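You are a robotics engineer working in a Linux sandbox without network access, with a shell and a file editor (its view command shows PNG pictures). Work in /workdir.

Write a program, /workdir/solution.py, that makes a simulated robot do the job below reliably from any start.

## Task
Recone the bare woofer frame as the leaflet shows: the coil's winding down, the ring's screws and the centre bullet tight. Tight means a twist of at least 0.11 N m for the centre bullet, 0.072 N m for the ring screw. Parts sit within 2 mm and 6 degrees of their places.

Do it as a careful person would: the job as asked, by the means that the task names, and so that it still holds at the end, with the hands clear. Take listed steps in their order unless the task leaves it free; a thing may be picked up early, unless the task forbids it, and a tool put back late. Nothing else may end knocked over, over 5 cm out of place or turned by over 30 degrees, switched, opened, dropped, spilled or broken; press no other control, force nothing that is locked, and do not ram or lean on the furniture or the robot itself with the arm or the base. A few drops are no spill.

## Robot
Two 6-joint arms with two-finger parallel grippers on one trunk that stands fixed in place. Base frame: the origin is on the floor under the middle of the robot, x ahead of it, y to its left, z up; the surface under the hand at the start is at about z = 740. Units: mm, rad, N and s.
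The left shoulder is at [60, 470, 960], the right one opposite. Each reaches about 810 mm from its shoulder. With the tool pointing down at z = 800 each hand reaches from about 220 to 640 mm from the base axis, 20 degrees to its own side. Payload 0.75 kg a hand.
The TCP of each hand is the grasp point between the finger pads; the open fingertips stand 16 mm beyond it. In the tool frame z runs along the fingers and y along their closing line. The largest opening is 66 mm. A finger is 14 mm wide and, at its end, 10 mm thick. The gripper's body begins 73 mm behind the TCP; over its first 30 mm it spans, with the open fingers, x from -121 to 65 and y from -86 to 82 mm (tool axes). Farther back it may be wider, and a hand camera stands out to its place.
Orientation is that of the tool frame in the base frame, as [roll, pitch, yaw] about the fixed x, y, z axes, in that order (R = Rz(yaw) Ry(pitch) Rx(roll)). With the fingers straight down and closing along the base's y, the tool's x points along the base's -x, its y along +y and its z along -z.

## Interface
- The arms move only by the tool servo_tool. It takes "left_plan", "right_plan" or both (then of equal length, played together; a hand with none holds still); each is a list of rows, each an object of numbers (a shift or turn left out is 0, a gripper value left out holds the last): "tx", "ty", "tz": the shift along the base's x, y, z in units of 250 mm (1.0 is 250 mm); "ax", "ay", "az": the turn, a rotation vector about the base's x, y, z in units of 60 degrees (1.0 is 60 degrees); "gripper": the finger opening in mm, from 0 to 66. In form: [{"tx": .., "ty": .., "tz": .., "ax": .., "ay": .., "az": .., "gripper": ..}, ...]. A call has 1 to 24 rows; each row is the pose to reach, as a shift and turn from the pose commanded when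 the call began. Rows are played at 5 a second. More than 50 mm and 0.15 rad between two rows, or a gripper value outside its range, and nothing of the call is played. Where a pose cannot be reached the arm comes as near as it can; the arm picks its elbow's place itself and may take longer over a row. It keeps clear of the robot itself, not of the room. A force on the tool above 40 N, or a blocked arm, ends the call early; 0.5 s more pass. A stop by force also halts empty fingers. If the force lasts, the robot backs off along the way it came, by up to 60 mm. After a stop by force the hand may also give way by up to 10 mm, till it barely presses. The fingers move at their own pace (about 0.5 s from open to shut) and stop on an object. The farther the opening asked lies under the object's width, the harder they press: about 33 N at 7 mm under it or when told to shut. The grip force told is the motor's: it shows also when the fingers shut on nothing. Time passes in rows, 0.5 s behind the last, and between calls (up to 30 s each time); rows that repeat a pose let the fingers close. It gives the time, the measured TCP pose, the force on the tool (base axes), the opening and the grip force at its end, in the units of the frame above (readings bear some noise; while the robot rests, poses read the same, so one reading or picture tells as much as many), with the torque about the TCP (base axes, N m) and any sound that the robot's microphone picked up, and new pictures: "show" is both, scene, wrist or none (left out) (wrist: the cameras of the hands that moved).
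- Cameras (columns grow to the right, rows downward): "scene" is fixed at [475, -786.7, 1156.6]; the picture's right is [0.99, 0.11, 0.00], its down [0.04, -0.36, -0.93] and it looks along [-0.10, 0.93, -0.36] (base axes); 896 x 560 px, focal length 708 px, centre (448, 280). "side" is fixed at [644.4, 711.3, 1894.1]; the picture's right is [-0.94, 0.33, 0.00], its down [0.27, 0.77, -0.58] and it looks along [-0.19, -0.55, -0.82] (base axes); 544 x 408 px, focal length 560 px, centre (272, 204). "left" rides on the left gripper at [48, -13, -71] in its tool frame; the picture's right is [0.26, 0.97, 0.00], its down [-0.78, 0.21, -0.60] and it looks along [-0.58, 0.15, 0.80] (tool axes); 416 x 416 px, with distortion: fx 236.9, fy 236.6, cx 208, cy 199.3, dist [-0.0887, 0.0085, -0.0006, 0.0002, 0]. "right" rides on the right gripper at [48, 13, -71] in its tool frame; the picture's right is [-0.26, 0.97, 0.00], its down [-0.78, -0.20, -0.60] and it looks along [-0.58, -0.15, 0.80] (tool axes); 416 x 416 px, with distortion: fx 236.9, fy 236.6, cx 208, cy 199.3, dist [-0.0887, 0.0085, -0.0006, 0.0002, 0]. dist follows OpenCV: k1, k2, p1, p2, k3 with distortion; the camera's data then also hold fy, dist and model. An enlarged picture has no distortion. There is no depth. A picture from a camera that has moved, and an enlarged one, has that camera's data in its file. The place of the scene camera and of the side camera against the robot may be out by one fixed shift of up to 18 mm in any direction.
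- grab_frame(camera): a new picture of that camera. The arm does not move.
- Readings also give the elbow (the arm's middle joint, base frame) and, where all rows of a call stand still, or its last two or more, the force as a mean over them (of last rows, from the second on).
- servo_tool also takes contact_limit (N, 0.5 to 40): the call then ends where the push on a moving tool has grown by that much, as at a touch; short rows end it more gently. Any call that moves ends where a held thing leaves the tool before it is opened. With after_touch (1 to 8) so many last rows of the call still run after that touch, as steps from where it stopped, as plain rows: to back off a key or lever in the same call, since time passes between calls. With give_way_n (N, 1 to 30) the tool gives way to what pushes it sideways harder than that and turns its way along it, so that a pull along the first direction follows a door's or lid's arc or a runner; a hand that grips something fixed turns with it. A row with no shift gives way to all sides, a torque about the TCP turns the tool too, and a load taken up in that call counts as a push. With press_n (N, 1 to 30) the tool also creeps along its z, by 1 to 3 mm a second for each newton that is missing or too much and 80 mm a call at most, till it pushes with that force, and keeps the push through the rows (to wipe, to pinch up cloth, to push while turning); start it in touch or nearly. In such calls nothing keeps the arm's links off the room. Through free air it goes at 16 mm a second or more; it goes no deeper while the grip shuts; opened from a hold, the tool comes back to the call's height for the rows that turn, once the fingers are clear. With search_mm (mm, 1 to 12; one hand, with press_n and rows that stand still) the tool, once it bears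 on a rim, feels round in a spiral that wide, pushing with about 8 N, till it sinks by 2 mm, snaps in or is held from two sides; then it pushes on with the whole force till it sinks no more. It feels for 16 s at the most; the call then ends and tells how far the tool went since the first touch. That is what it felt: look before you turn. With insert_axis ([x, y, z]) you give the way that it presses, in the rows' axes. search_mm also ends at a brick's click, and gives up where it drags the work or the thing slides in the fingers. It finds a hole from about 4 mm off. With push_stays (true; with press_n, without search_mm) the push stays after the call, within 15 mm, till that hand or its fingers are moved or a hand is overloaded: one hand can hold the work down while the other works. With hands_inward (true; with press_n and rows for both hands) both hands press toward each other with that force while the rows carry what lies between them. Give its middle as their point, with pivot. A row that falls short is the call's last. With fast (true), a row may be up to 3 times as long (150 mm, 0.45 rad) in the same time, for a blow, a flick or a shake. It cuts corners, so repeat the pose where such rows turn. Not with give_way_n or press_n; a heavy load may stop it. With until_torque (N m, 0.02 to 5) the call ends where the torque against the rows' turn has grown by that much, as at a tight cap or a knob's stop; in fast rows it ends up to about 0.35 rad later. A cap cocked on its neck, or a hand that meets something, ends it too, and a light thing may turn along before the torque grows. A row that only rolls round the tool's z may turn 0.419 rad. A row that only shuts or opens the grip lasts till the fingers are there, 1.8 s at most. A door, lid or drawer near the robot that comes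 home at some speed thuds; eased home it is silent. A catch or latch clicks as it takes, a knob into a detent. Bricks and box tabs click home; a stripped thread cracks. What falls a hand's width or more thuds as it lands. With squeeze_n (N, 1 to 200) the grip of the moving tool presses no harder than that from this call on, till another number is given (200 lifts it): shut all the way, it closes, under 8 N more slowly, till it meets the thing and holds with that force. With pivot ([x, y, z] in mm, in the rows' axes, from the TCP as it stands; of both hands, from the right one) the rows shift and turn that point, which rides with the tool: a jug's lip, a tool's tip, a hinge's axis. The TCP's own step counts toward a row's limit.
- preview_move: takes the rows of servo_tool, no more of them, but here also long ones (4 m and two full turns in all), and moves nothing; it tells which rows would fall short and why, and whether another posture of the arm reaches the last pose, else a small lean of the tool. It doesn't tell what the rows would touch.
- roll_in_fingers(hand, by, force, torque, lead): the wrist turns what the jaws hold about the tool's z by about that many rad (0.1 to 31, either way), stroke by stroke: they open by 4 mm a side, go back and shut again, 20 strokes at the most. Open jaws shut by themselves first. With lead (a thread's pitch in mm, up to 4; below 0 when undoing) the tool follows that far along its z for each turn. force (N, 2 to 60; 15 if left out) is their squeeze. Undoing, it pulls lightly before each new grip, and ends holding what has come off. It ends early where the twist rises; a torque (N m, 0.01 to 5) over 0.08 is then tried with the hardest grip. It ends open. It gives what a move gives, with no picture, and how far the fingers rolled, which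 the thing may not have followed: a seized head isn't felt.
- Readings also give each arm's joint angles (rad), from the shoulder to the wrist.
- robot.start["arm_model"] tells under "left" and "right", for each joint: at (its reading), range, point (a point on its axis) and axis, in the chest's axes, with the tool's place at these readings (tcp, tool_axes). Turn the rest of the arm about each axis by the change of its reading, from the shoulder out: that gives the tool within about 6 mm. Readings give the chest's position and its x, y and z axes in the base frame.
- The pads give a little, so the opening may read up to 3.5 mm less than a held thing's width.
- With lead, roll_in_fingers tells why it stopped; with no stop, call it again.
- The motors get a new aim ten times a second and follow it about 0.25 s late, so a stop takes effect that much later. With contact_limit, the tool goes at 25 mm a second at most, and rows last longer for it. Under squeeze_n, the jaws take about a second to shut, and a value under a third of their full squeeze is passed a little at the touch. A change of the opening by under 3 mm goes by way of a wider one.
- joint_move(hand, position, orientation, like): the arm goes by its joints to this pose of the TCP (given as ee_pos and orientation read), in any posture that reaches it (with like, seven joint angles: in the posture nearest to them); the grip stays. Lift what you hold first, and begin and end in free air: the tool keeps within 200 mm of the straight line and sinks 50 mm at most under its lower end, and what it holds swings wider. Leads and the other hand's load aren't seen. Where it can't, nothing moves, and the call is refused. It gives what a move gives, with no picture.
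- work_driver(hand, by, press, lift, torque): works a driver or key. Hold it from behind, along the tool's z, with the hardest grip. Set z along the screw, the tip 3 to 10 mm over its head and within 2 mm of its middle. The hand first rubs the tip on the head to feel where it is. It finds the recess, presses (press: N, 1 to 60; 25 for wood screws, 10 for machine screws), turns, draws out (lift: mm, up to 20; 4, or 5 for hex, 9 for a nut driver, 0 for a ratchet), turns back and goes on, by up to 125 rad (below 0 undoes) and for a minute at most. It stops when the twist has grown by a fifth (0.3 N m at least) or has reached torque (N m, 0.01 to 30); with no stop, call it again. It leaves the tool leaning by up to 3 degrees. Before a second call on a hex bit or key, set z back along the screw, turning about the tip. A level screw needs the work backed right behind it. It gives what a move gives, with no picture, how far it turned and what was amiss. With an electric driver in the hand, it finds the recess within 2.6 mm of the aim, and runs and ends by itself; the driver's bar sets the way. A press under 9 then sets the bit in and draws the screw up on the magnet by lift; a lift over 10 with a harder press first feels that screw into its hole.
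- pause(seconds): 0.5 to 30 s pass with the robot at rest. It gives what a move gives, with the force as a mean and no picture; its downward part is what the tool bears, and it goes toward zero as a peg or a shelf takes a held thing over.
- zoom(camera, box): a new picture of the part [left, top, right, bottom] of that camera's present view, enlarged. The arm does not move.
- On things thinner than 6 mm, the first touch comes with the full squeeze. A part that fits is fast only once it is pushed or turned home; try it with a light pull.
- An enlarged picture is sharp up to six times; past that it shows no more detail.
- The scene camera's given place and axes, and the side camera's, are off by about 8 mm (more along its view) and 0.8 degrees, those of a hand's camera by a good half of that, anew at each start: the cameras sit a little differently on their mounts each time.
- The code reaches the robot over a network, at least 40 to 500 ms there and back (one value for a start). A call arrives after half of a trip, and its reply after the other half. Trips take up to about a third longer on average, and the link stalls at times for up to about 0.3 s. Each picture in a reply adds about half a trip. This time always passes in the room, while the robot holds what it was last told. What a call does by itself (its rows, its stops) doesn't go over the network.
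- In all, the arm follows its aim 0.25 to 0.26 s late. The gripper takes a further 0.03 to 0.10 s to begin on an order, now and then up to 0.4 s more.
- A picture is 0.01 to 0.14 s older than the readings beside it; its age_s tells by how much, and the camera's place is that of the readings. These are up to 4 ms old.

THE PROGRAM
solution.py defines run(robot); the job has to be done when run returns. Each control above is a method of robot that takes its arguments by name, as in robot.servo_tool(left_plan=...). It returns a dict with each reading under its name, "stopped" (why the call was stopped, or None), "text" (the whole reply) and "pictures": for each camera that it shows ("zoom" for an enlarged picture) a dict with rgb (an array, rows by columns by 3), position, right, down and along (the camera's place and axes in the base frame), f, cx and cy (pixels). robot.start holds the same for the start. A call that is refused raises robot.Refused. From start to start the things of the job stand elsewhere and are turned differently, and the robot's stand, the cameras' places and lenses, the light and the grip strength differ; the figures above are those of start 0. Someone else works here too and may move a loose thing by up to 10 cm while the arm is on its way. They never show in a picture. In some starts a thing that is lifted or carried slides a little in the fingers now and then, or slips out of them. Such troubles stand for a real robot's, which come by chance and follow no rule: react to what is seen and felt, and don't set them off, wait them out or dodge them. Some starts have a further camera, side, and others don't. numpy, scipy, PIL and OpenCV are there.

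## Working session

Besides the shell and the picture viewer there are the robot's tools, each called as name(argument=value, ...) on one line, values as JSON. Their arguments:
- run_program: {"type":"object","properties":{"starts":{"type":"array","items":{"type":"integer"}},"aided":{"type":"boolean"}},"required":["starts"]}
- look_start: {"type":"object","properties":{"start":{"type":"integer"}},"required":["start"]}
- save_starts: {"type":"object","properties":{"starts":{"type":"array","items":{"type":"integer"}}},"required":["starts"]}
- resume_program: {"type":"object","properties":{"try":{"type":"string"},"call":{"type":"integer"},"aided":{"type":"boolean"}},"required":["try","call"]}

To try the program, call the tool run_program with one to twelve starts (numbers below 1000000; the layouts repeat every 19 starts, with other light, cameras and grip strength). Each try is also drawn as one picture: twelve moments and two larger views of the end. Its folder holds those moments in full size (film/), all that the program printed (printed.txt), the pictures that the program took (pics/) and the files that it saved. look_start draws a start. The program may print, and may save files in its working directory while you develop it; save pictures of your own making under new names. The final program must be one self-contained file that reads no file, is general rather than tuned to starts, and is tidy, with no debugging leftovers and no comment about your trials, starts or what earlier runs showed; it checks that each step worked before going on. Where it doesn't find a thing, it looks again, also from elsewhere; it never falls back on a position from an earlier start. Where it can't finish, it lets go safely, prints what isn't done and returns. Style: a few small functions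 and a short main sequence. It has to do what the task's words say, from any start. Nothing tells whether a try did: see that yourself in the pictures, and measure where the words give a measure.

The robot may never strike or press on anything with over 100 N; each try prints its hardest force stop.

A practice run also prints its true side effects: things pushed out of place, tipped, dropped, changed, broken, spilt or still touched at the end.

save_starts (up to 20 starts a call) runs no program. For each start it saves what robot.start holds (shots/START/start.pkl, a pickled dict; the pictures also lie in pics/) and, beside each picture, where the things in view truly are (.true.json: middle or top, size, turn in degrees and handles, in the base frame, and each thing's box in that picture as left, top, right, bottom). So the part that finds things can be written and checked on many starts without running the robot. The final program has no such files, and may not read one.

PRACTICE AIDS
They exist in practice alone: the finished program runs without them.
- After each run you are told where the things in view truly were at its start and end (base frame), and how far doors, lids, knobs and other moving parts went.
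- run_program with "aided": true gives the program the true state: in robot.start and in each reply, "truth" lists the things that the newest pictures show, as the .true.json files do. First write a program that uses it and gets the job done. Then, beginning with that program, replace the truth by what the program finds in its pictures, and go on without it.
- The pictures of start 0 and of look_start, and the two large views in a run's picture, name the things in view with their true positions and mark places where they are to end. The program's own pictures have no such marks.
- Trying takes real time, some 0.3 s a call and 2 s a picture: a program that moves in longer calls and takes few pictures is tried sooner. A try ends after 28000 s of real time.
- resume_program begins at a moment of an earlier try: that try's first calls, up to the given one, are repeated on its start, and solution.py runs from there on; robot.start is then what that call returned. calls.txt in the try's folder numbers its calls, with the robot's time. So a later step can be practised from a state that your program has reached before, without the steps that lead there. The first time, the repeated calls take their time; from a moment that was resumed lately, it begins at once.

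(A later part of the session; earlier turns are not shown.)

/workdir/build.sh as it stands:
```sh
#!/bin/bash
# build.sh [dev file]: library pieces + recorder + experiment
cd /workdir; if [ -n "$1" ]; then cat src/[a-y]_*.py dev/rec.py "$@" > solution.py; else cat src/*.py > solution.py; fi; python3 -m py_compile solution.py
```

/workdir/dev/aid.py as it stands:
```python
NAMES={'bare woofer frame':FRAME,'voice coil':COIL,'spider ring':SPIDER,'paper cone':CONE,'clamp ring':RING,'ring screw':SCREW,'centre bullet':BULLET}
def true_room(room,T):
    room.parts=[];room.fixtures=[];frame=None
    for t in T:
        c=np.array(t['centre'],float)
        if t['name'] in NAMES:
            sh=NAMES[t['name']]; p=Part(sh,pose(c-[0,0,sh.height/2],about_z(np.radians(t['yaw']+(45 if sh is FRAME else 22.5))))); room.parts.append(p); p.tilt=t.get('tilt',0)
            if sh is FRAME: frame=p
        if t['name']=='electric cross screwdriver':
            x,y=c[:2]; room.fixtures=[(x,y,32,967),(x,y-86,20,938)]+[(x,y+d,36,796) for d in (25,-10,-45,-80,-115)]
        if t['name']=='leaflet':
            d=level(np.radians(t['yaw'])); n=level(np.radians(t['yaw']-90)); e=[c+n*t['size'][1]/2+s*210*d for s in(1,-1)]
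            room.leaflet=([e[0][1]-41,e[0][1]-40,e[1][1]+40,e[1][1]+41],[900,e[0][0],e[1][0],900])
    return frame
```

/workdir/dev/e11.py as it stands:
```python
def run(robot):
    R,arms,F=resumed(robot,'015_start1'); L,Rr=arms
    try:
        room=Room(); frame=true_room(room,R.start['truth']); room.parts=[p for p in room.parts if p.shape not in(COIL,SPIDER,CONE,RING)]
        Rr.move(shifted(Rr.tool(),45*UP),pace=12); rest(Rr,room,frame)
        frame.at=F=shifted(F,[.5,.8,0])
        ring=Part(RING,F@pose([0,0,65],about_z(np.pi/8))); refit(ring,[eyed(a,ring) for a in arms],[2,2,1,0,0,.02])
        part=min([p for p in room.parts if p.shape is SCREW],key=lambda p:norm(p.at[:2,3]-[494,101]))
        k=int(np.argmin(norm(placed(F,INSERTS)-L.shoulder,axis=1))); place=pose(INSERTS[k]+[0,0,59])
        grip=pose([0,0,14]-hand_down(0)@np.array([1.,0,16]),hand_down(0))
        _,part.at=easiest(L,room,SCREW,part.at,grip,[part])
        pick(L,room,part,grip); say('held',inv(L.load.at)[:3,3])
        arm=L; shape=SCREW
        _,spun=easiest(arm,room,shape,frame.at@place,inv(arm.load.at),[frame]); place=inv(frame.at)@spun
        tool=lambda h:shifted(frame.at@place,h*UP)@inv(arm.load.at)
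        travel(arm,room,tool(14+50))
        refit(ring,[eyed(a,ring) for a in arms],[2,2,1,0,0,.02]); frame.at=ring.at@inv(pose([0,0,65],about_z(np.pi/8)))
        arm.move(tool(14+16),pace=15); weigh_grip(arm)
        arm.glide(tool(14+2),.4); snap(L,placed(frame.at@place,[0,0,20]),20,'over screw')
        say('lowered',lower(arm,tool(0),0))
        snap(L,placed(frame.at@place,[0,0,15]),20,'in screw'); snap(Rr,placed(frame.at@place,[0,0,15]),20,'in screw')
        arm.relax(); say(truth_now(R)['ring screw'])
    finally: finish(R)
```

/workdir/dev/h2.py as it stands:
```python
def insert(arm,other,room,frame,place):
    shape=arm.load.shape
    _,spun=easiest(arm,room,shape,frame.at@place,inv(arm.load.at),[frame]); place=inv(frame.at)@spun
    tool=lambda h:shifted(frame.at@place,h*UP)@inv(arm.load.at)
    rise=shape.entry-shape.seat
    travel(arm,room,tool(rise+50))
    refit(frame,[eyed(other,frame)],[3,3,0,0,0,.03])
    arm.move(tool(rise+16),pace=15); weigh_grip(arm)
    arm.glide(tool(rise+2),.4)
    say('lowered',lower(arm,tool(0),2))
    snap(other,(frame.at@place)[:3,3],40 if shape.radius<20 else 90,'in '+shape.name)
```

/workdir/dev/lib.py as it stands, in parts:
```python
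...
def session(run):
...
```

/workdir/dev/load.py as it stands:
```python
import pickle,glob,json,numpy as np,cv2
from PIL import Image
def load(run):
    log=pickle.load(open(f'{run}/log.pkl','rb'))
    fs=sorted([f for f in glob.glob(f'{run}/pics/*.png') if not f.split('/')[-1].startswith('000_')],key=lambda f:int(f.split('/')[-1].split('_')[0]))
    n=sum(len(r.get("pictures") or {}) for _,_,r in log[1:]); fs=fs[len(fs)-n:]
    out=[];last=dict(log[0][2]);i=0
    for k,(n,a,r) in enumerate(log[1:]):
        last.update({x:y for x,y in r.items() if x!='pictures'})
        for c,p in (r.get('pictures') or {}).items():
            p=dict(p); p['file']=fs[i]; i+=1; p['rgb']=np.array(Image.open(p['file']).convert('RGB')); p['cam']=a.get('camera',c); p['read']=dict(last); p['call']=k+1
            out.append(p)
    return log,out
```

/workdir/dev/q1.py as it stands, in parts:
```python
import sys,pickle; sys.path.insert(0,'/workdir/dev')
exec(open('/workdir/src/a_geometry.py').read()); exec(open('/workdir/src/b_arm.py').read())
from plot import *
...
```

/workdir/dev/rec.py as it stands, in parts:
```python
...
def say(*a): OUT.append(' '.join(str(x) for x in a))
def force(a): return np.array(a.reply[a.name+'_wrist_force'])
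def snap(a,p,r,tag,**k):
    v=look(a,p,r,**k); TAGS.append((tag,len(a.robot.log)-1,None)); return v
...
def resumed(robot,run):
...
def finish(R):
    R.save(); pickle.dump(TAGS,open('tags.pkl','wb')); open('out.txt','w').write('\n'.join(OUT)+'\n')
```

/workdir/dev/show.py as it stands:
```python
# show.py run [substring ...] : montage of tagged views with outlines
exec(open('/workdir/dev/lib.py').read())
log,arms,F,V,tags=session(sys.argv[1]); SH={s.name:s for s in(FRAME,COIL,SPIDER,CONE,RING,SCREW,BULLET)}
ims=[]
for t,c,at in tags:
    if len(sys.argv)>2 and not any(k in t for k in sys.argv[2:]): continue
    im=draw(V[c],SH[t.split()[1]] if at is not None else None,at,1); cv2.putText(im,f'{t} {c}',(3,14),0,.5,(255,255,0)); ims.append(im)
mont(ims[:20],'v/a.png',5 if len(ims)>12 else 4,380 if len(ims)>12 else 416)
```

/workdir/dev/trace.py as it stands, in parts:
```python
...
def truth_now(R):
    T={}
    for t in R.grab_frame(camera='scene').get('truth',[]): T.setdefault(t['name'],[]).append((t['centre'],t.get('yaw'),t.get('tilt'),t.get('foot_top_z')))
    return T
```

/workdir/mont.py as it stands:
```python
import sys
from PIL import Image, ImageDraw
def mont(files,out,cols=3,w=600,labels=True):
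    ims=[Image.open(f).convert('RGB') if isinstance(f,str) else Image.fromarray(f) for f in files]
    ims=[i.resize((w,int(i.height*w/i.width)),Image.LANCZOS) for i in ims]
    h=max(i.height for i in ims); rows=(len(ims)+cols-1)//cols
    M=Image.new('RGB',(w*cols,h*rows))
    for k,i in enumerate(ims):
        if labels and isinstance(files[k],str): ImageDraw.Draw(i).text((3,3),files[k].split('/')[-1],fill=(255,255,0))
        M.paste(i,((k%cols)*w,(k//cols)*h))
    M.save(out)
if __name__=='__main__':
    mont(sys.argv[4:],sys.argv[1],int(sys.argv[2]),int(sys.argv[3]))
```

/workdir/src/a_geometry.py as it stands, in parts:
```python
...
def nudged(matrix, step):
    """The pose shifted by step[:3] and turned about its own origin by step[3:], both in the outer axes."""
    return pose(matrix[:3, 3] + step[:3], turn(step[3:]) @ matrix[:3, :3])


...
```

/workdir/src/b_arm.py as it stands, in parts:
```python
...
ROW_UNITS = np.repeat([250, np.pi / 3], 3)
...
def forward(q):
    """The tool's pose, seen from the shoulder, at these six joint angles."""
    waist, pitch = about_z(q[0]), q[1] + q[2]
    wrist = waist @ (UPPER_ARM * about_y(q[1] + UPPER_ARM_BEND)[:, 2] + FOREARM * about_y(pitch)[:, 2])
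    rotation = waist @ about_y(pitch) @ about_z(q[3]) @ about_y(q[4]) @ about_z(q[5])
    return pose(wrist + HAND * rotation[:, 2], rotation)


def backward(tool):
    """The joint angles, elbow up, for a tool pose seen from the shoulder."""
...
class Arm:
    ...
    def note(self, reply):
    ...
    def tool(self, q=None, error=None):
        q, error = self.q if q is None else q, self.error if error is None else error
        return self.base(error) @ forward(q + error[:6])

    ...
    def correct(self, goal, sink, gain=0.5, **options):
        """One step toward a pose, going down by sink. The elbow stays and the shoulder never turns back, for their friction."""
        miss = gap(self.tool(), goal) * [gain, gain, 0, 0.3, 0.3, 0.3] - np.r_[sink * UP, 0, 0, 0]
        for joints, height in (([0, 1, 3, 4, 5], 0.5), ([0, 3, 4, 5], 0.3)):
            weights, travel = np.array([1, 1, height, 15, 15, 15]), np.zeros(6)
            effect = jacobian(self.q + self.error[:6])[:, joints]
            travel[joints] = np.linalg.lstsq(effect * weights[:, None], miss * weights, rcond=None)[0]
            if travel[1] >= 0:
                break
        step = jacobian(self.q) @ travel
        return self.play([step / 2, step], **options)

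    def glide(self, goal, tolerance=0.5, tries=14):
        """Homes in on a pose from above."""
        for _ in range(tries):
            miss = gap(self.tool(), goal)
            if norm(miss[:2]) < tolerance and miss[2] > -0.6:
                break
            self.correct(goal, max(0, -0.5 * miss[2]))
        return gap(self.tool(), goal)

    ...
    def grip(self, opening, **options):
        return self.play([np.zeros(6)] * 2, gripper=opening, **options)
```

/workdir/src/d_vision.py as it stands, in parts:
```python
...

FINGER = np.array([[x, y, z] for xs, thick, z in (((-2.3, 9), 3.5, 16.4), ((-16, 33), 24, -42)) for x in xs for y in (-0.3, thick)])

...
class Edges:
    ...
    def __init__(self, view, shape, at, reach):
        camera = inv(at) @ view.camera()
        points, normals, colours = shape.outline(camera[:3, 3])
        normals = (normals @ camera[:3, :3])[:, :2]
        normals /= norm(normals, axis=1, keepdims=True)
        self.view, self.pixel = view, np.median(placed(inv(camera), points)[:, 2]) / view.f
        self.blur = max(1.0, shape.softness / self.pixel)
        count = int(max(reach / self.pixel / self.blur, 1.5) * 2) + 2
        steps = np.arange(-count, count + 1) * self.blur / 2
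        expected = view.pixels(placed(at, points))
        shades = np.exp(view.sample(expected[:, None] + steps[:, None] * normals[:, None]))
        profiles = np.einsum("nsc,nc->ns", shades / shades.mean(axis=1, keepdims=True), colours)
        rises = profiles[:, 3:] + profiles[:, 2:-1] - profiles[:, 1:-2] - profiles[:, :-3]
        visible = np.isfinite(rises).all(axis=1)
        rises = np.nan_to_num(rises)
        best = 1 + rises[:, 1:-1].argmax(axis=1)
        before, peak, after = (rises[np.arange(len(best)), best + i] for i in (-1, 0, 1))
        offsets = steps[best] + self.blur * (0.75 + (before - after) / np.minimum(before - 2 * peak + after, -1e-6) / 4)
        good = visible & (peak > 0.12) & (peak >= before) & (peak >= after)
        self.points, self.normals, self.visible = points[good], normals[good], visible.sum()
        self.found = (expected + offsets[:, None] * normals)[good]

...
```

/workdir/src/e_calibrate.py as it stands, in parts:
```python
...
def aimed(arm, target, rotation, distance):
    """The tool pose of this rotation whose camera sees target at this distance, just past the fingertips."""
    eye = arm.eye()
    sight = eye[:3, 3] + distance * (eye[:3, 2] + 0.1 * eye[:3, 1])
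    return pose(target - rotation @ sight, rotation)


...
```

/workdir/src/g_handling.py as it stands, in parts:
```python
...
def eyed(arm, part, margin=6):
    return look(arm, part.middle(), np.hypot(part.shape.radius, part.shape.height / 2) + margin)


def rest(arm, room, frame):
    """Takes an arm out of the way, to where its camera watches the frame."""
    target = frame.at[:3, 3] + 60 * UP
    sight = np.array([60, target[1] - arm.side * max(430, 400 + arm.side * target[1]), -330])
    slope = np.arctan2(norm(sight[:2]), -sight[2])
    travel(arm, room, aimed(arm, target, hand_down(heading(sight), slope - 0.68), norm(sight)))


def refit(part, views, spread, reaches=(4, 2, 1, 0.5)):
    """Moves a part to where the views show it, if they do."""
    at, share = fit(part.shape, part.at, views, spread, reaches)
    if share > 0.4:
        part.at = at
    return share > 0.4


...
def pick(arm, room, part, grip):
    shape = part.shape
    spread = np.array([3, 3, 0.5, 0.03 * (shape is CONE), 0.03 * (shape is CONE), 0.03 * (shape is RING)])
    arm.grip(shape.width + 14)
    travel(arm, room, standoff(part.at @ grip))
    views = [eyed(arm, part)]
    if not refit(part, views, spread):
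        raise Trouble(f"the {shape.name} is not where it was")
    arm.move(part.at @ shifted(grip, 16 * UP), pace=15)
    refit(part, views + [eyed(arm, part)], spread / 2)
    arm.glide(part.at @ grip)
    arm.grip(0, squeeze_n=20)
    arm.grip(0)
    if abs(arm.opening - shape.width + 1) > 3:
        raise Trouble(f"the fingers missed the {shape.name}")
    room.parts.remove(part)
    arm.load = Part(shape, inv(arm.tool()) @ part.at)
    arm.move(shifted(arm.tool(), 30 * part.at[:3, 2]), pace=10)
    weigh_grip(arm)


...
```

View /workdir/v/a.png

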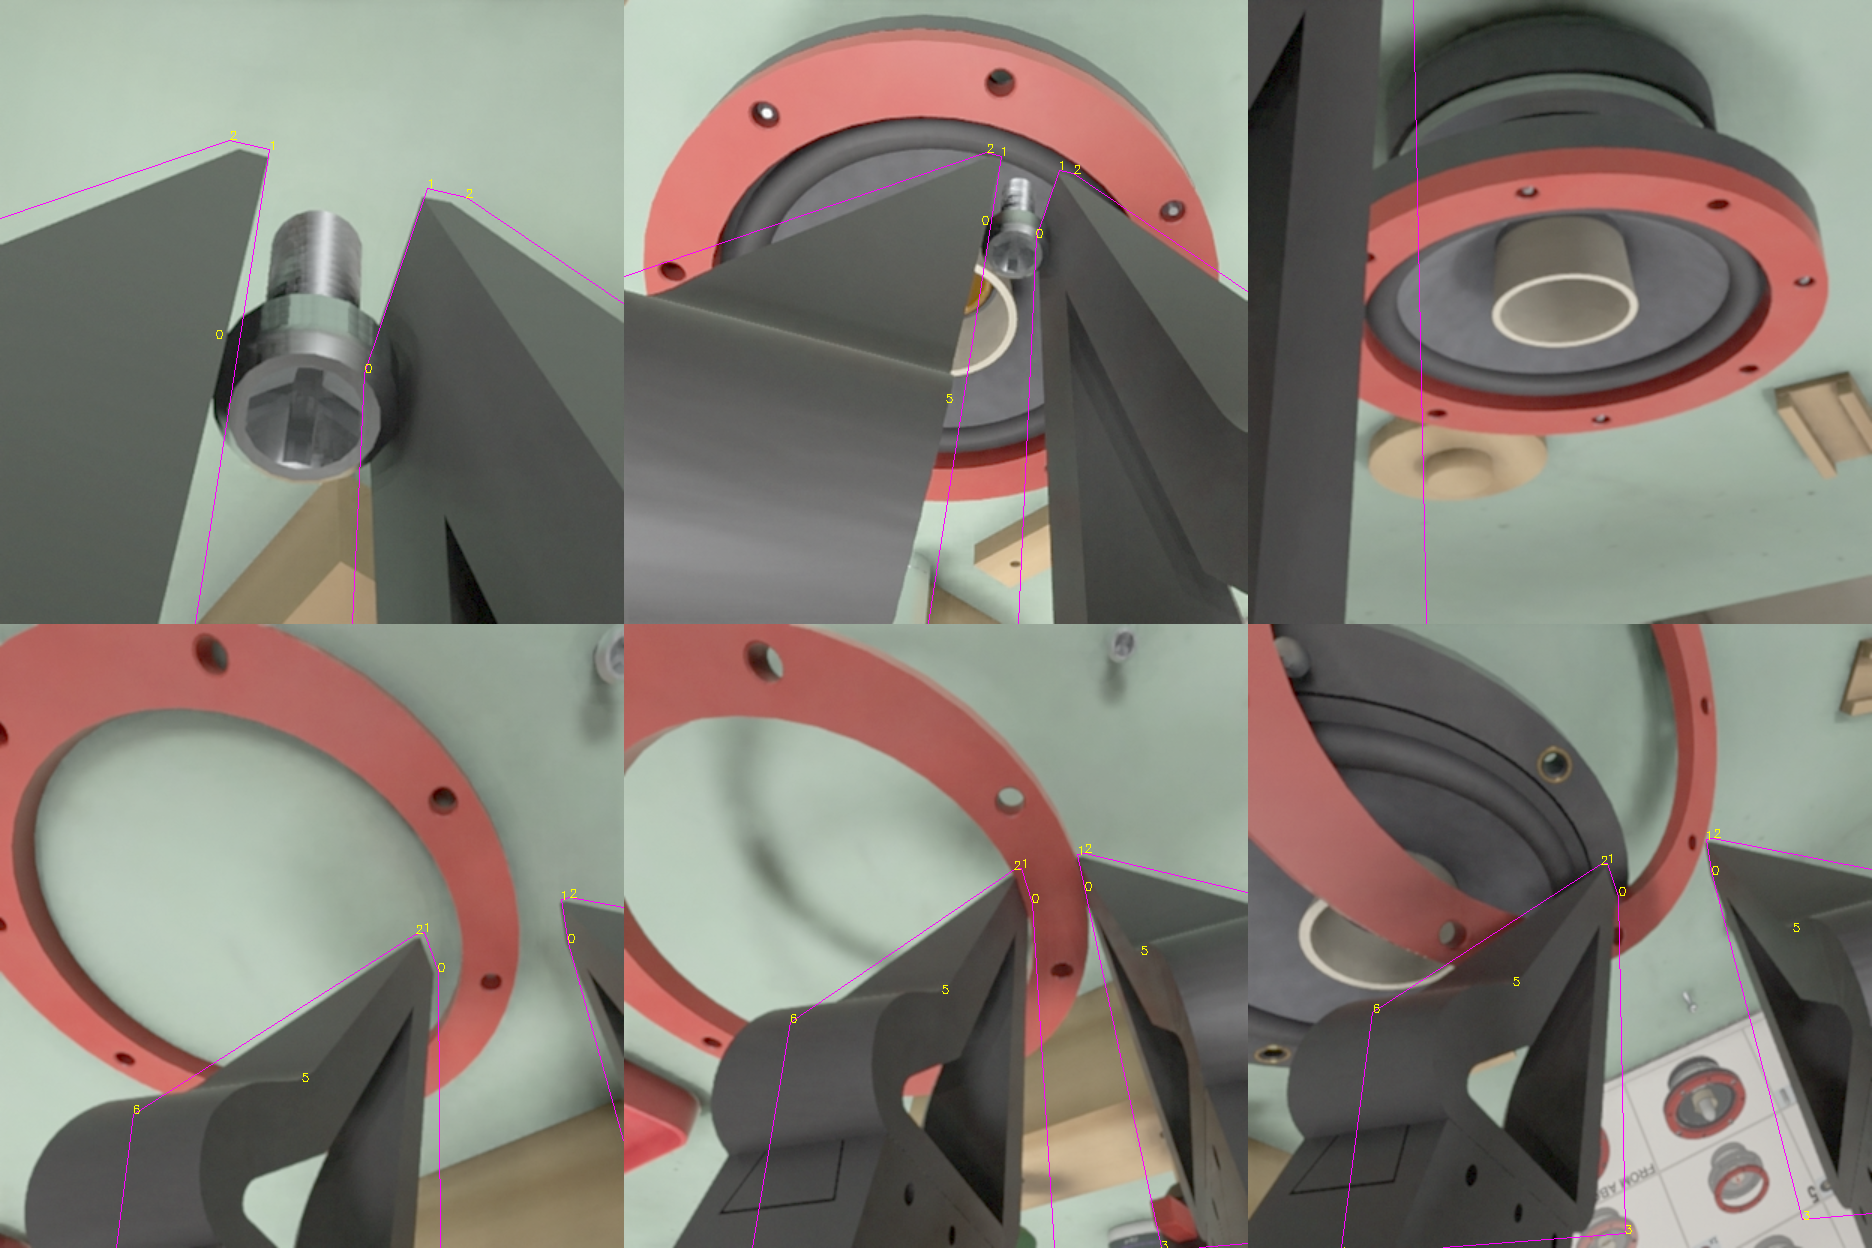

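```bash
cd /workdir; python3 - <<'E'
s=open('/workdir/src/d_vision.py').read()
a=s.index('FINGER = '); b=s.index('\n',a)
s=s[:a]+'FINGER = np.array([[-2.3, 0, 16.3], [8.8, 0, 16.3], [8.8, 2, 16.3], [-25, 5, -60], [-25, 60, -60], [20, 7.5, -42], [20, 30, -42]])'+s[b:]
s=s.replace('''        profiles = np.einsum("nsc,nc->ns", shades / shades.mean(axis=1, keepdims=True), colours)
''','''        shades /= np.nansum(shades, axis=1, keepdims=True) / np.maximum(np.isfinite(shades).sum(axis=1, keepdims=True), 1)
        profiles = np.einsum("nsc,nc->ns", shades, colours)
''')
s=s.replace("visible = np.isfinite(rises).all(axis=1)","visible = np.isfinite(profiles[:, count - 3:count + 4]).all(axis=1)")
open('/workdir/src/d_vision.py','w').write(s)
s=open('/workdir/src/b_arm.py').read()
s=s.replace('''        for joints, height in (([0, 1, 3, 4, 5], 0.5), ([0, 3, 4, 5], 0.3)):
            weights, travel = np.array([1, 1, height, 15, 15, 15]), np.zeros(6)
''','''        for joints in ([0, 1, 3, 4, 5], [0, 3, 4, 5]):
            weights, travel = np.array([1, 1, 0.5, 15, 15, 15]), np.zeros(6)
''').replace("            if travel[1] >= 0:\n","            if sink > 0 and travel[1] > 0:\n")
s=s.replace("self.correct(goal, max(0, -0.5 * miss[2]))","self.correct(goal, -0.5 * miss[2] * (miss[2] < -0.6))")
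open('/workdir/src/b_arm.py','w').write(s)
s=open('/workdir/src/g_handling.py').read()
s=s.replace("    arm.glide(part.at @ grip)\n","    arm.glide(part.at @ grip, 1.2)\n").replace('''    travel(arm, room, aimed(''','''    arm.grip(66)
    travel(arm, room, aimed(''')
open('/workdir/src/g_handling.py','w').write(s)
s=open('/workdir/dev/e11.py').read()
s=s.replace("refit(ring,[eyed(a,ring) for a in arms],[2,2,1,0,0,.02])","refit(ring,[eyed(L,ring)],[2,2,0,0,0,.02])")
open('/workdir/dev/e11.py','w').write(s)
E
./build.sh dev/aid.py dev/trace.py dev/h2.py dev/e11.py
```

```text
(no output)
```

resume_program(try="015_start1", call=230, aided=true)

```text
start 1: the program ran to its end; ended at 443 s after 51 calls; force stops 0; side effects: wf screw3 is still touched; picture: runs/017_start1/film.png
truly, at the start (base frame, mm): bare woofer frame middle [359.0, 81.0, 776.0], turned -102.0 degrees; voice coil middle [403.0, 203.0, 760.0], turned -100.0 degrees; spider ring middle [338.0, 323.0, 754.0], turned -87.0 degrees; paper cone middle [495.0, 355.0, 754.0], turned -139.0 degrees; clamp ring middle [392.0, -195.0, 744.0], turned 4.0 degrees; centre bullet middle [504.0, -91.0, 777.0], turned -97.0 degrees; ring screw middle [574.0, 85.0, 749.0], turned -17.0 degrees; ring screw middle [382.0, -83.0, 749.0], turned 5.0 degrees; ring screw middle [560.0, 216.0, 749.0], turned -150.0 degrees; ring screw middle [494.0, 101.0, 749.0], turned 118.0 degrees; electric cross screwdriver middle [549.0, -148.0, 899.0], turned -90.0 degrees; way bar (green end pushed in: it drives in; red: o middle [544.0, -148.0, 848.0], slid to 5.0 (shut -5.0, open 5.0); cross screwdriver middle [550.0, -234.0, 841.0], turned -90.0 degrees; electric cross screwdriver shaft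 middle [550.0, -148.0, 795.0], turned to -0.0 degrees (shut 0.0, open 360.0); leaflet middle [746.0, 225.0, 873.0], turned -84.0 degrees
truly, at the end (base frame, mm): bare woofer frame middle [359.0, 81.0, 776.0], turned -101.0 degrees; spider ring middle [359.0, 81.0, 778.0], turned -110.0 degrees; paper cone middle [359.0, 81.0, 796.0], turned -175.0 degrees; clamp ring middle [359.0, 81.0, 809.0], turned 124.0 degrees; centre bullet middle [504.0, -91.0, 777.0], turned -97.0 degrees; ring screw middle [574.0, 85.0, 749.0], turned -17.0 degrees; ring screw middle [560.0, 216.0, 749.0], turned -150.0 degrees; ring screw middle [321.0, 137.0, 813.0], turned 143.0 degrees; electric cross screwdriver shaft middle [550.0, -148.0, 795.0], turned to -0.0 degrees (shut 0.0, open 360.0); electric cross screwdriver middle [549.0, -148.0, 899.0], turned -90.0 degrees; scrap tray middle [420.0, -490.0, 754.0], turned -90.0 degrees; cross screwdriver middle [550.0, -234.0, 841.0], turned -90.0 degrees; leaflet middle [746.0, 225.0, 873.0], turned -84.0 degrees
truly, parts that move: way bar (green end pushed in: it drives in; red: o slides from -5 (shut) to 5 (open) mm: 5 at the start, 5 to 5 on the way, 5 at the end; electric cross screwdriver shaft turns from 0 (shut) to 360 (open) degrees: -0 at the start, -0 to -0 on the way, -0 at the end
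```

```bash
cd /workdir; d=$(ls -d runs/* | tail -1); cat $d/out.txt $d/printed.txt; python3 dev/show.py $d; tail -1 $d/calls.txt
```

```text
    grip 4 66 65.9 0.0
  fit run ring [7] [ 0.51 -0.61  0.  ] [0.   0.   0.15] 0.77 at [360.01  81.19 805.  ]
    grip 8 22.6 22.9 0.0
  fit pick screw [11] [-0.34 -2.41 -0.04] [0. 0. 0.] 0.66 at [493.66  98.59 739.96]
  fit pick screw [11, 13] [-0.   -0.02  0.1 ] [0. 0. 0.] 0.71 at [493.66  98.57 740.06]
      c 14 [-0.13 -0.65 10.53] 0.6 [-2.5  2.3  4.3] 
      c 15 [-0.52 -0.37  3.44] 0.6 [-6.7  6.2  5.2] 
      c 16 [ 0.78 -0.89  3.13] 0.4 [ 2.1 -2.1  5.1] 
      c 17 [-0.01 -0.39  0.73] 0.4 [ 5.1 -4.7  4. ] 
      c 18 [-0.21 -0.19  0.33] 0.4 [ 3.3 -2.9  4.5] 
    grip 19 0 7.9 20.3
    grip 20 0 7.9 20.1
  fit weigh_grip screw [22] [-0.34 -0.32  0.06] [ 0.36  0.24 -0.  ] 0.55 at [494.34  97.22 768.13]
held [-0.44 -0.4  28.29]
  fit run ring [25] [-0.12 -1.86  0.  ] [0.   0.   0.29] 0.6 at [359.89  79.33 805.  ]
  fit weigh_grip screw [27] [0.28 0.34 0.02] [-2.46 -1.7   0.  ] 0.55 at [322.26 135.56 831.87]
      c 28 [-0.87  0.75  8.12] 3.0 [ 1.1 -1.4  5.9] 
      c 29 [-1.96  1.74  3.24] 2.5 [-2.5  2.4  3.7] 
      c 30 [-0.68  0.51  1.63] 2.9 [ 2.5 -4.8  4.8] 
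      c 31 [-0.38  0.51  0.63] 2.9 [-0.6 -0.6  5.3] 
      c 32 [-0.48  0.7  -0.36] 2.8 [-4.4  5.4  3.1] 
      c 33 [-0.38  0.7  -0.46] 2.8 [-4.   4.8  3.2] 
      c 34 [ 0.93 -0.11 -0.57] 3.1 [-0.2  0.8  4.6] 
      c 35 [ 0.93 -0.01 -0.77] 3.1 [ 1.8 -2.4  2.5] 
      c 36 [ 0.73  0.19 -0.97] 3.1 [-0.9  1.9  1.6] 
      c 37 [ 0.43  0.3  -1.17] 3.1 [0.4 0.8 2.5] 
      c 38 [ 0.24  0.4  -1.37] 3.1 [-0.5  1.7  2.4] 
      c 39 [-1.09 -0.3  -1.57] 3.1 [-2.2  2.1  2.4] 
      c 40 [-1.19 -0.2  -1.67] 3.0 [-2.9  2.4  1.7] 
      c 41 [ 0.03  0.49 -2.16] 2.9 [-1.1  2.1  1.7] 
      c 43 [ 0.13  0.59 13.64] 2.9 [0.1 0.2 5.2] 
      c 44 [ 0.23  0.28 11.64] 2.9 [0.7 0.  5.7] 
      c 45 [ 0.62 -0.04  9.24] 2.9 [ 0.7 -0.5  5.7] 
      c 46 [-0.16  1.35  4.77] 2.3 [-5.9  7.4  2.9] 
      c 47 [-0.36  1.35  3.97] 2.3 [-6.5  8.1  5.2] 
      c 48 [-0.36  1.25  3.87] 2.3 [-5.2  8.4  9.4] 
lowered 3.86907961945451
[([574.0, 85.0, 749.0], -17.0, 0, [740.0, 758.0]), ([560.0, 216.0, 749.0], -150.0, 0, [740.0, 758.0]), ([321.0, 137.0, 813.0], 143.0, 0, [804.0, 822.0])]
281 443.2 s grab_frame
```

View /workdir/v/a.png

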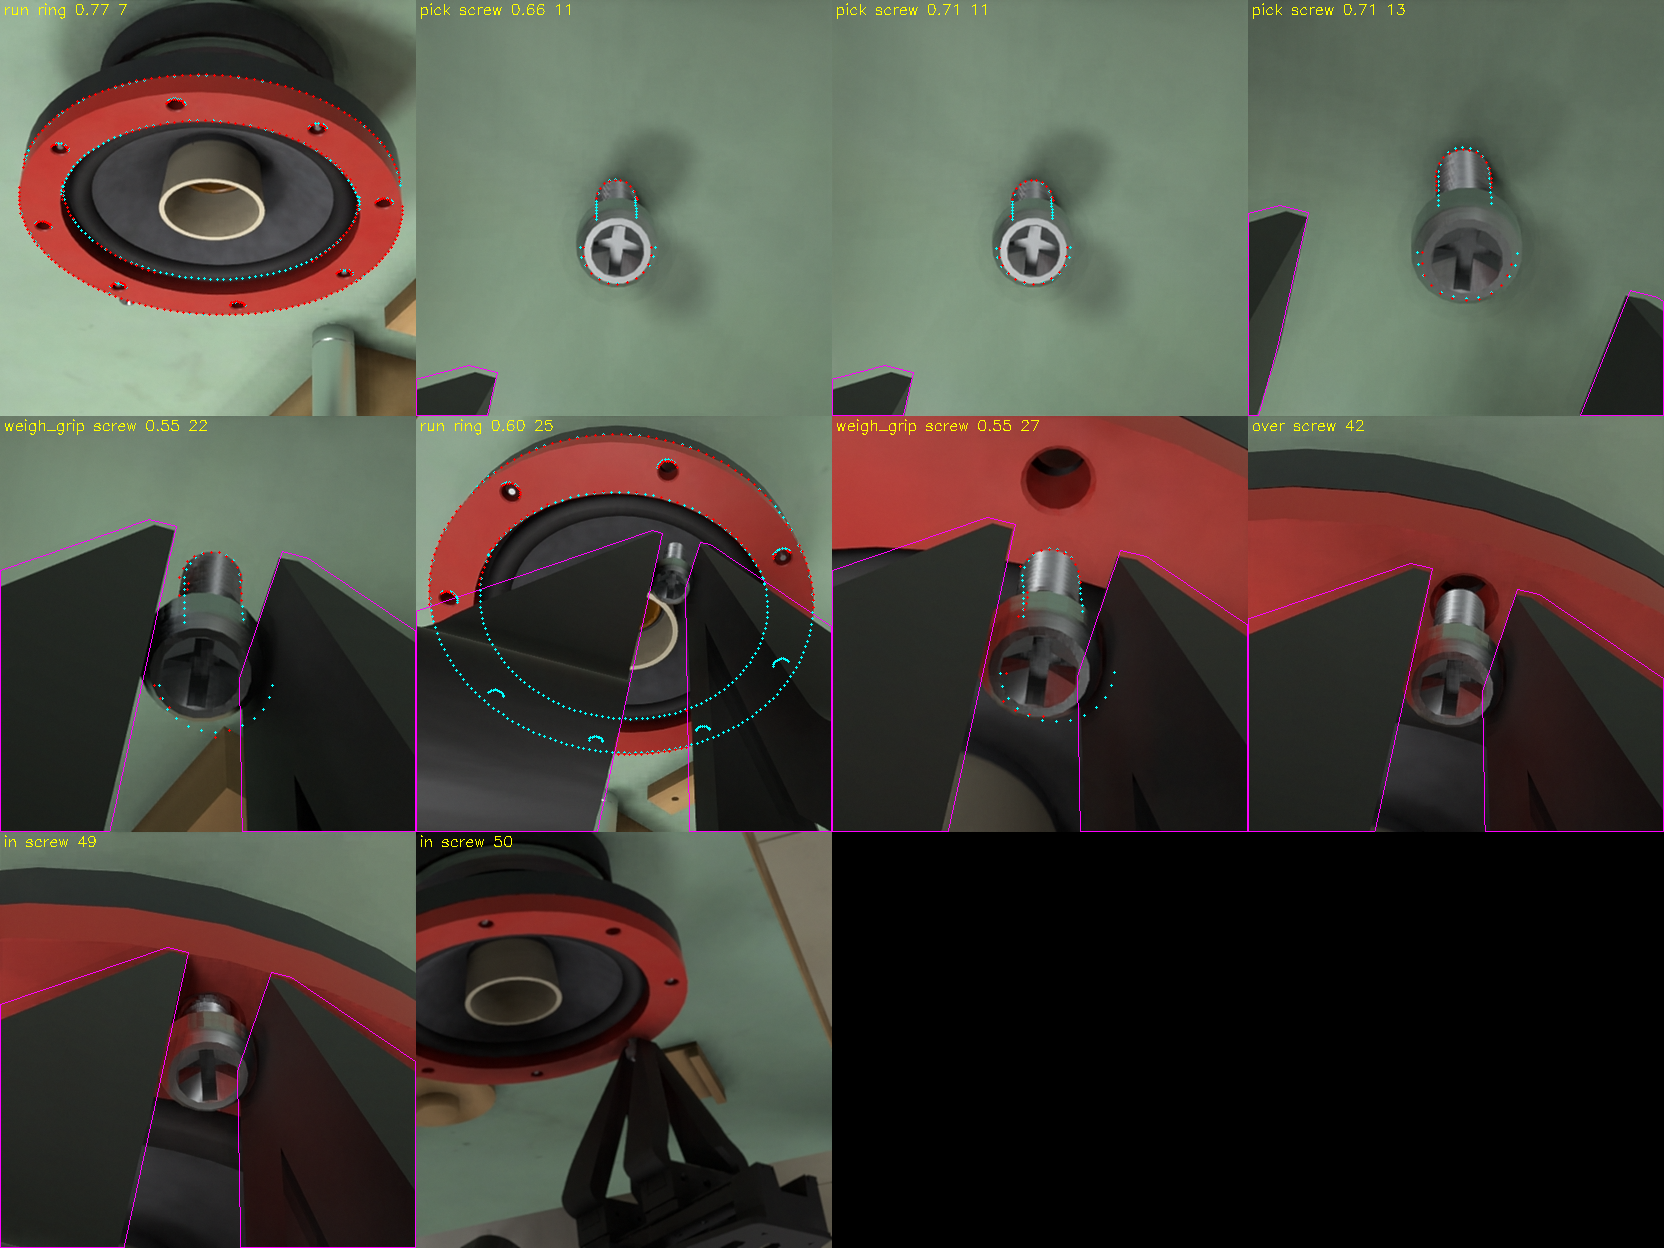

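```bash
cd /workdir; cat > dev/e12.py <<'E'
def run(robot):
    R,arms,F=resumed(robot,'017_start1'); L,Rr=arms
    try:
        head=np.array([322,135.5,818.])
        def state(tag):
            T=truth_now(R); say(tag,[s for s in T['ring screw'] if s[0][2]>790],T['bare woofer frame'],'tool',L.tool()[:3,3],L.q[5],force(L),L.reply['left_moment'],L.opening,L.reply['clock'])
        state('before')
        for by in (1.5,6,12,12,12):
            r=L.note(R.roll_in_fingers(hand='left',by=by,force=15,torque=.085,lead=.8)); state(f'by {by}')
            snap(L,head,20,'roll screw'); snap(Rr,head,20,'roll screw')
    finally: finish(R)
E
./build.sh dev/aid.py dev/trace.py dev/h2.py dev/e12.py
```

```text
(no output)
```

resume_program(try="017_start1", call=281, aided=true)

```text
start 1: the program ran to its end; ended at 592 s after 22 calls; force stops 0; side effects: none; picture: runs/018_start1/film.png
truly, at the start (base frame, mm): bare woofer frame middle [359.0, 81.0, 776.0], turned -102.0 degrees; voice coil middle [403.0, 203.0, 760.0], turned -100.0 degrees; spider ring middle [338.0, 323.0, 754.0], turned -87.0 degrees; paper cone middle [495.0, 355.0, 754.0], turned -139.0 degrees; clamp ring middle [392.0, -195.0, 744.0], turned 4.0 degrees; centre bullet middle [504.0, -91.0, 777.0], turned -97.0 degrees; ring screw middle [574.0, 85.0, 749.0], turned -17.0 degrees; ring screw middle [382.0, -83.0, 749.0], turned 5.0 degrees; ring screw middle [560.0, 216.0, 749.0], turned -150.0 degrees; ring screw middle [494.0, 101.0, 749.0], turned 118.0 degrees; electric cross screwdriver middle [549.0, -148.0, 899.0], turned -90.0 degrees; way bar (green end pushed in: it drives in; red: o middle [544.0, -148.0, 848.0], slid to 5.0 (shut -5.0, open 5.0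); cross screwdriver middle [550.0, -234.0, 841.0], turned -90.0 degrees; electric cross screwdriver shaft middle [550.0, -148.0, 795.0], turned to -0.0 degrees (shut 0.0, open 360.0); leaflet middle [746.0, 225.0, 873.0], turned -84.0 degrees
truly, at the end (base frame, mm): bare woofer frame middle [358.0, 79.0, 776.0], turned -97.0 degrees; spider ring middle [359.0, 79.0, 778.0], turned -107.0 degrees; paper cone middle [359.0, 79.0, 796.0], turned -173.0 degrees; clamp ring middle [358.0, 78.0, 809.0], turned 128.0 degrees; centre bullet middle [504.0, -91.0, 777.0], turned -97.0 degrees; ring screw middle [574.0, 85.0, 749.0], turned -17.0 degrees; ring screw middle [560.0, 216.0, 749.0], turned -150.0 degrees; ring screw middle [317.0, 132.0, 812.0], turned -174.0 degrees; way bar (green end pushed in: it drives in; red: o middle [544.0, -148.0, 848.0], slid to 5.0 (shut -5.0, open 5.0); electric cross screwdriver shaft middle [550.0, -148.0, 795.0], turned to -0.0 degrees (shut 0.0, open 360.0); electric cross screwdriver middle [549.0, -148.0, 899.0], turned -90.0 degrees; scrap tray middle [420.0, -490.0, 754.0], turned -90.0 degrees; cross screwdriver middle [550.0, -234.0, 841.0], turned -90.0 degrees; leaflet middle [746.0, 225.0, 873.0], turned -84.0 degrees
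truly, parts that move: way bar (green end pushed in: it drives in; red: o slides from -5 (shut) to 5 (open) mm: 5 at the start, 5 to 5 on the way, 5 at the end; electric cross screwdriver shaft turns from 0 (shut) to 360 (open) degrees: -0 at the start, -0 to -0 on the way, -0 at the end
```

```bash
cd /workdir; d=$(ls -d runs/* | tail -1); cat $d/out.txt $d/printed.txt; python3 dev/show.py $d; tail -1 $d/calls.txt
```

```text
before [([322.0, 137.0, 813.0], 135.0, 0, [804.0, 822.0])] [([360.0, 80.0, 776.0], -101.0, 0, [740.0, 812.0])] tool [322.52 135.42 832.31] 0.0695096858405649 [ 0.1 -0.2 -1.9] [0.17, 0.12, -0.04] 8.0 444.4
    !! 4 ['fingers rolled: 0.401', 'strokes: 2', 'stopped: the twist at the wrist rose to the torque asked for']
by 1.5 [([323.0, 137.0, 813.0], 120.0, 0, [804.0, 822.0])] [([360.0, 80.0, 776.0], -101.0, 0, [740.0, 812.0])] tool [322.84 134.93 832.4 ] 0.902745987166571 [ 5.1 -5.9  1.7] [0.37, 0.2, -0.01] 15.2 456.6
    !! 8 ['fingers rolled: 1.326', 'strokes: 5', 'stopped: the arm has no room for the strokes']
by 6 [([319.0, 135.0, 812.0], 46.0, 0, [803.0, 821.0])] [([359.0, 80.0, 776.0], -99.0, 0, [740.0, 812.0])] tool [319.31 133.99 831.24] 3.0643171141102434 [ 5.1 -6.6  3.1] [0.38, 0.28, -0.04] 8.1 497.3
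    !! 12 ['fingers rolled: 2.496', 'strokes: 6', 'stopped: the arm has no room for the strokes']
by 12 [([315.0, 132.0, 812.0], -85.0, 0, [803.0, 821.0])] [([357.0, 79.0, 776.0], -97.0, 0, [740.0, 812.0])] tool [316.21 129.77 831.67] 3.0636989395819056 [-1.8  2.   0.4] [-0.22, -0.14, 0.0] 7.9 553.8
    !! 16 ['fingers rolled: 0.227', 'strokes: 2', 'stopped: the twist at the wrist rose to the torque asked for']
by 12 [([316.0, 133.0, 812.0], -100.0, 0, [803.0, 821.0])] [([358.0, 79.0, 776.0], -97.0, 0, [740.0, 812.0])] tool [315.5  128.48 831.66] 0.5904570191720886 [-3.   3.7 -0.8] [-0.36, -0.24, -0.04] 14.8 574.5
    !! 20 ['fingers rolled: 1.257', 'strokes: 2', 'stopped: the twist at the wrist rose to the torque asked for']
by 12 [([317.0, 132.0, 812.0], -174.0, 0, [803.0, 821.0])] [([358.0, 79.0, 776.0], -97.0, 0, [740.0, 812.0])] tool [316.39 130.65 830.66] 0.8097654057938657 [-2.6  4.4 -0.1] [-0.33, -0.31, -0.03] 14.7 590.6
303 591.8 s zoom
```

View /workdir/v/a.png

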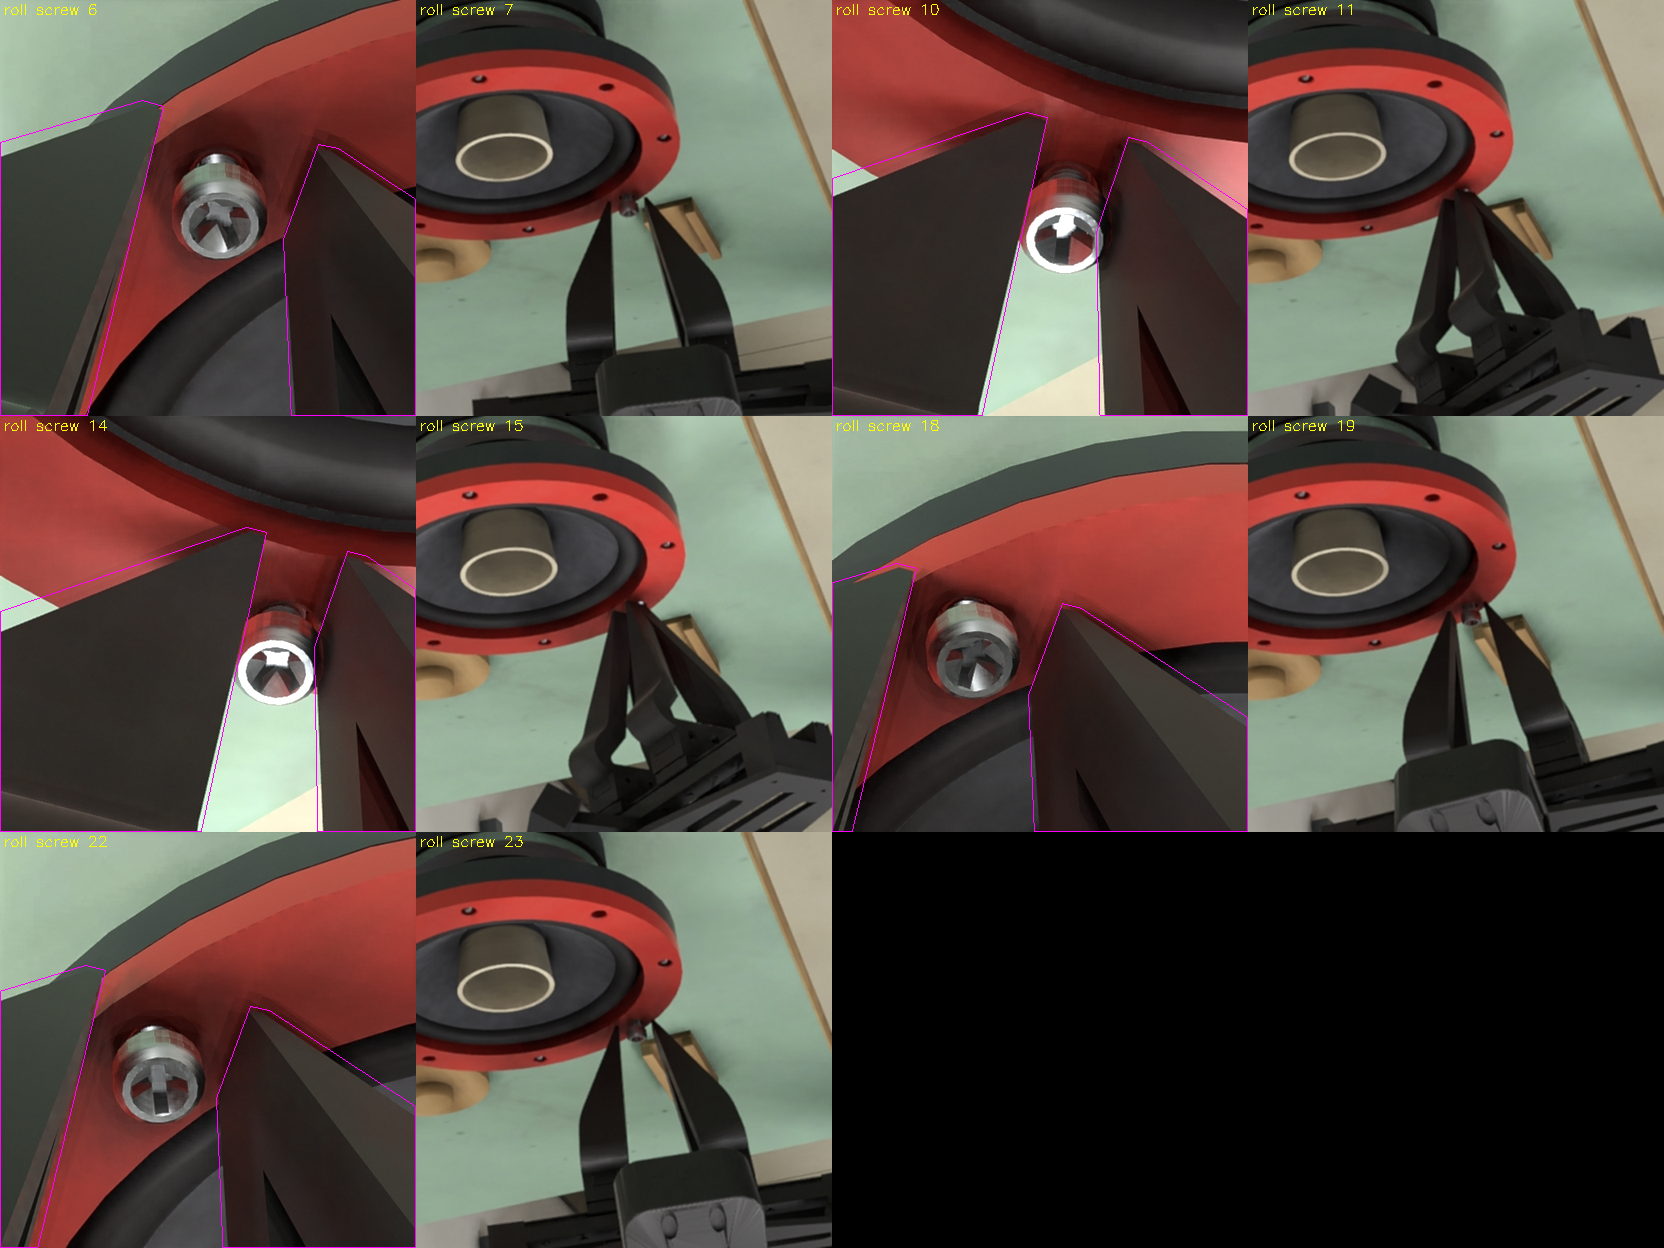

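```bash
cd /workdir
cat > dev/q15.py <<'E'
exec(open('/workdir/dev/lib.py').read())
for run in ('runs/012_start1','runs/011_start10'):
  log,arms,F,V,tags=session(run)
  for n,a in arms.items():
    a.note(log[0][2]); C=forward(a.q); C0=C.copy(); D=[]; print(n,'start lag',a.lag*1000,log[0][2][n+'_orientation'])
    for name,k,r in log[1:]:
        if name=='servo_tool' and n+'_plan' in k:
            row=k[n+'_plan'][-1]; C=nudged(C,np.array([row.get(x,0) for x in('tx','ty','tz','ax','ay','az')])*ROW_UNITS); a.note(r)
            if r['stopped']: C=forward(a.q)
            D.append(np.r_[(backward(C)-a.q-a.lag)*1000,(backward(C)-a.q)*1000])
    D=np.array(D); 
    for i in range(0,len(D),20): print(i,np.median(D[i:i+20,:6],0),D[i:i+20,:6].std(0),'|',np.median(D[i:i+20,6:],0))
E
python3 dev/q15.py
```

```text
left start lag [ 1.   -0.47 -1.31  0.2  -0.24 -0.  ] [3.138, -0.007, 3.142]
0 [ -2.43  -4.74  11.49   8.57 -12.11  -5.39] [ 6.99 13.33 14.36 17.46 17.66 17.2 ] | [ -2.51 -10.49  16.84   7.85 -10.14  -5.39]
20 [ -2.78   2.26 -19.62   9.5    9.95 -11.1 ] [1.29 3.5  6.32 3.34 5.52 4.03] | [ -3.18  20.01 -19.02  10.15   8.53 -11.1 ]
40 [ -3.16  14.66 -13.87  10.18   1.93 -13.87] [ 1.95 11.25  5.78  4.33  4.58  5.82] | [ -2.89  25.82 -19.55  10.5    0.93 -13.87]
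60 [ -1.74   2.62 -20.     9.74   8.42  -9.05] [1.59 2.73 3.02 2.9  2.92 6.  ] | [ -1.67  14.03 -19.89   7.33   8.13  -9.05]
80 [ -4.32   4.36 -24.74  10.13  15.63 -11.04] [2.31 2.8  6.69 3.94 5.37 6.48] | [ -3.54  21.8  -26.24   9.23  16.05 -11.04]
100 [ -2.47   6.34 -21.48   6.12  11.73  -4.59] [2.3  2.67 5.61 4.09 4.9  4.19] | [ -2.11  17.72 -24.89   5.53  11.87  -4.59]
120 [ -4.07   7.25 -21.81  10.28   9.42  -8.3 ] [1.02 6.8  5.44 1.9  4.49 1.19] | [ -4.33   7.23 -25.61   9.23  10.98  -8.3 ]
right start lag [ 0.59  0.38 -0.54  0.39 -0.03  0.  ] [-3.131, -0.007, -3.14]
0 [ -0.06  -2.98  22.19  -4.17 -38.72   0.55] [ 7.72 22.27 34.4  15.34 32.53 14.53] | [  1.35 -21.56  29.91  -4.98 -44.33   0.55]
left start lag [-1.15  0.85  0.62 -0.45 -0.63  0.  ] [3.131, -0.007, 3.14]
0 [ -5.66  -2.52  11.27  10.91 -18.98  -5.71] [10.05 13.3  18.53 20.22 18.54 18.22] | [ -4.68  -1.89   1.35   8.74 -15.98  -5.71]
20 [-7.34  1.97 -5.07 12.75 -8.78 -6.03] [ 4.84 10.57 18.9  14.46 20.69 15.74] | [ -7.34   4.96  -0.52  11.79 -13.3   -6.03]
40 [ -8.11  -1.97   7.98  17.02 -17.29 -10.25] [ 6.42 12.98 17.49 19.25 17.57 23.24] | [ -6.85  -6.35   8.44  15.96 -13.37 -10.25]
right start lag [-0.39 -3.22 -1.   -0.24 -0.07  0.  ] [-3.131, -0.005, -3.141]
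0 [  3.7  -12.78  12.03 -12.19 -18.47   8.53] [ 6.85 14.18 21.86 19.24 21.13 19.04] | [  3.7  -15.55  13.3  -13.03 -15.15   8.53]
20 [  4.87  -2.83  -4.64 -17.96 -12.2    4.44] [ 5.3  10.79 20.71  8.27 18.9  10.17] | [  4.06  -0.91   0.12 -16.38  -9.32   4.44]
```

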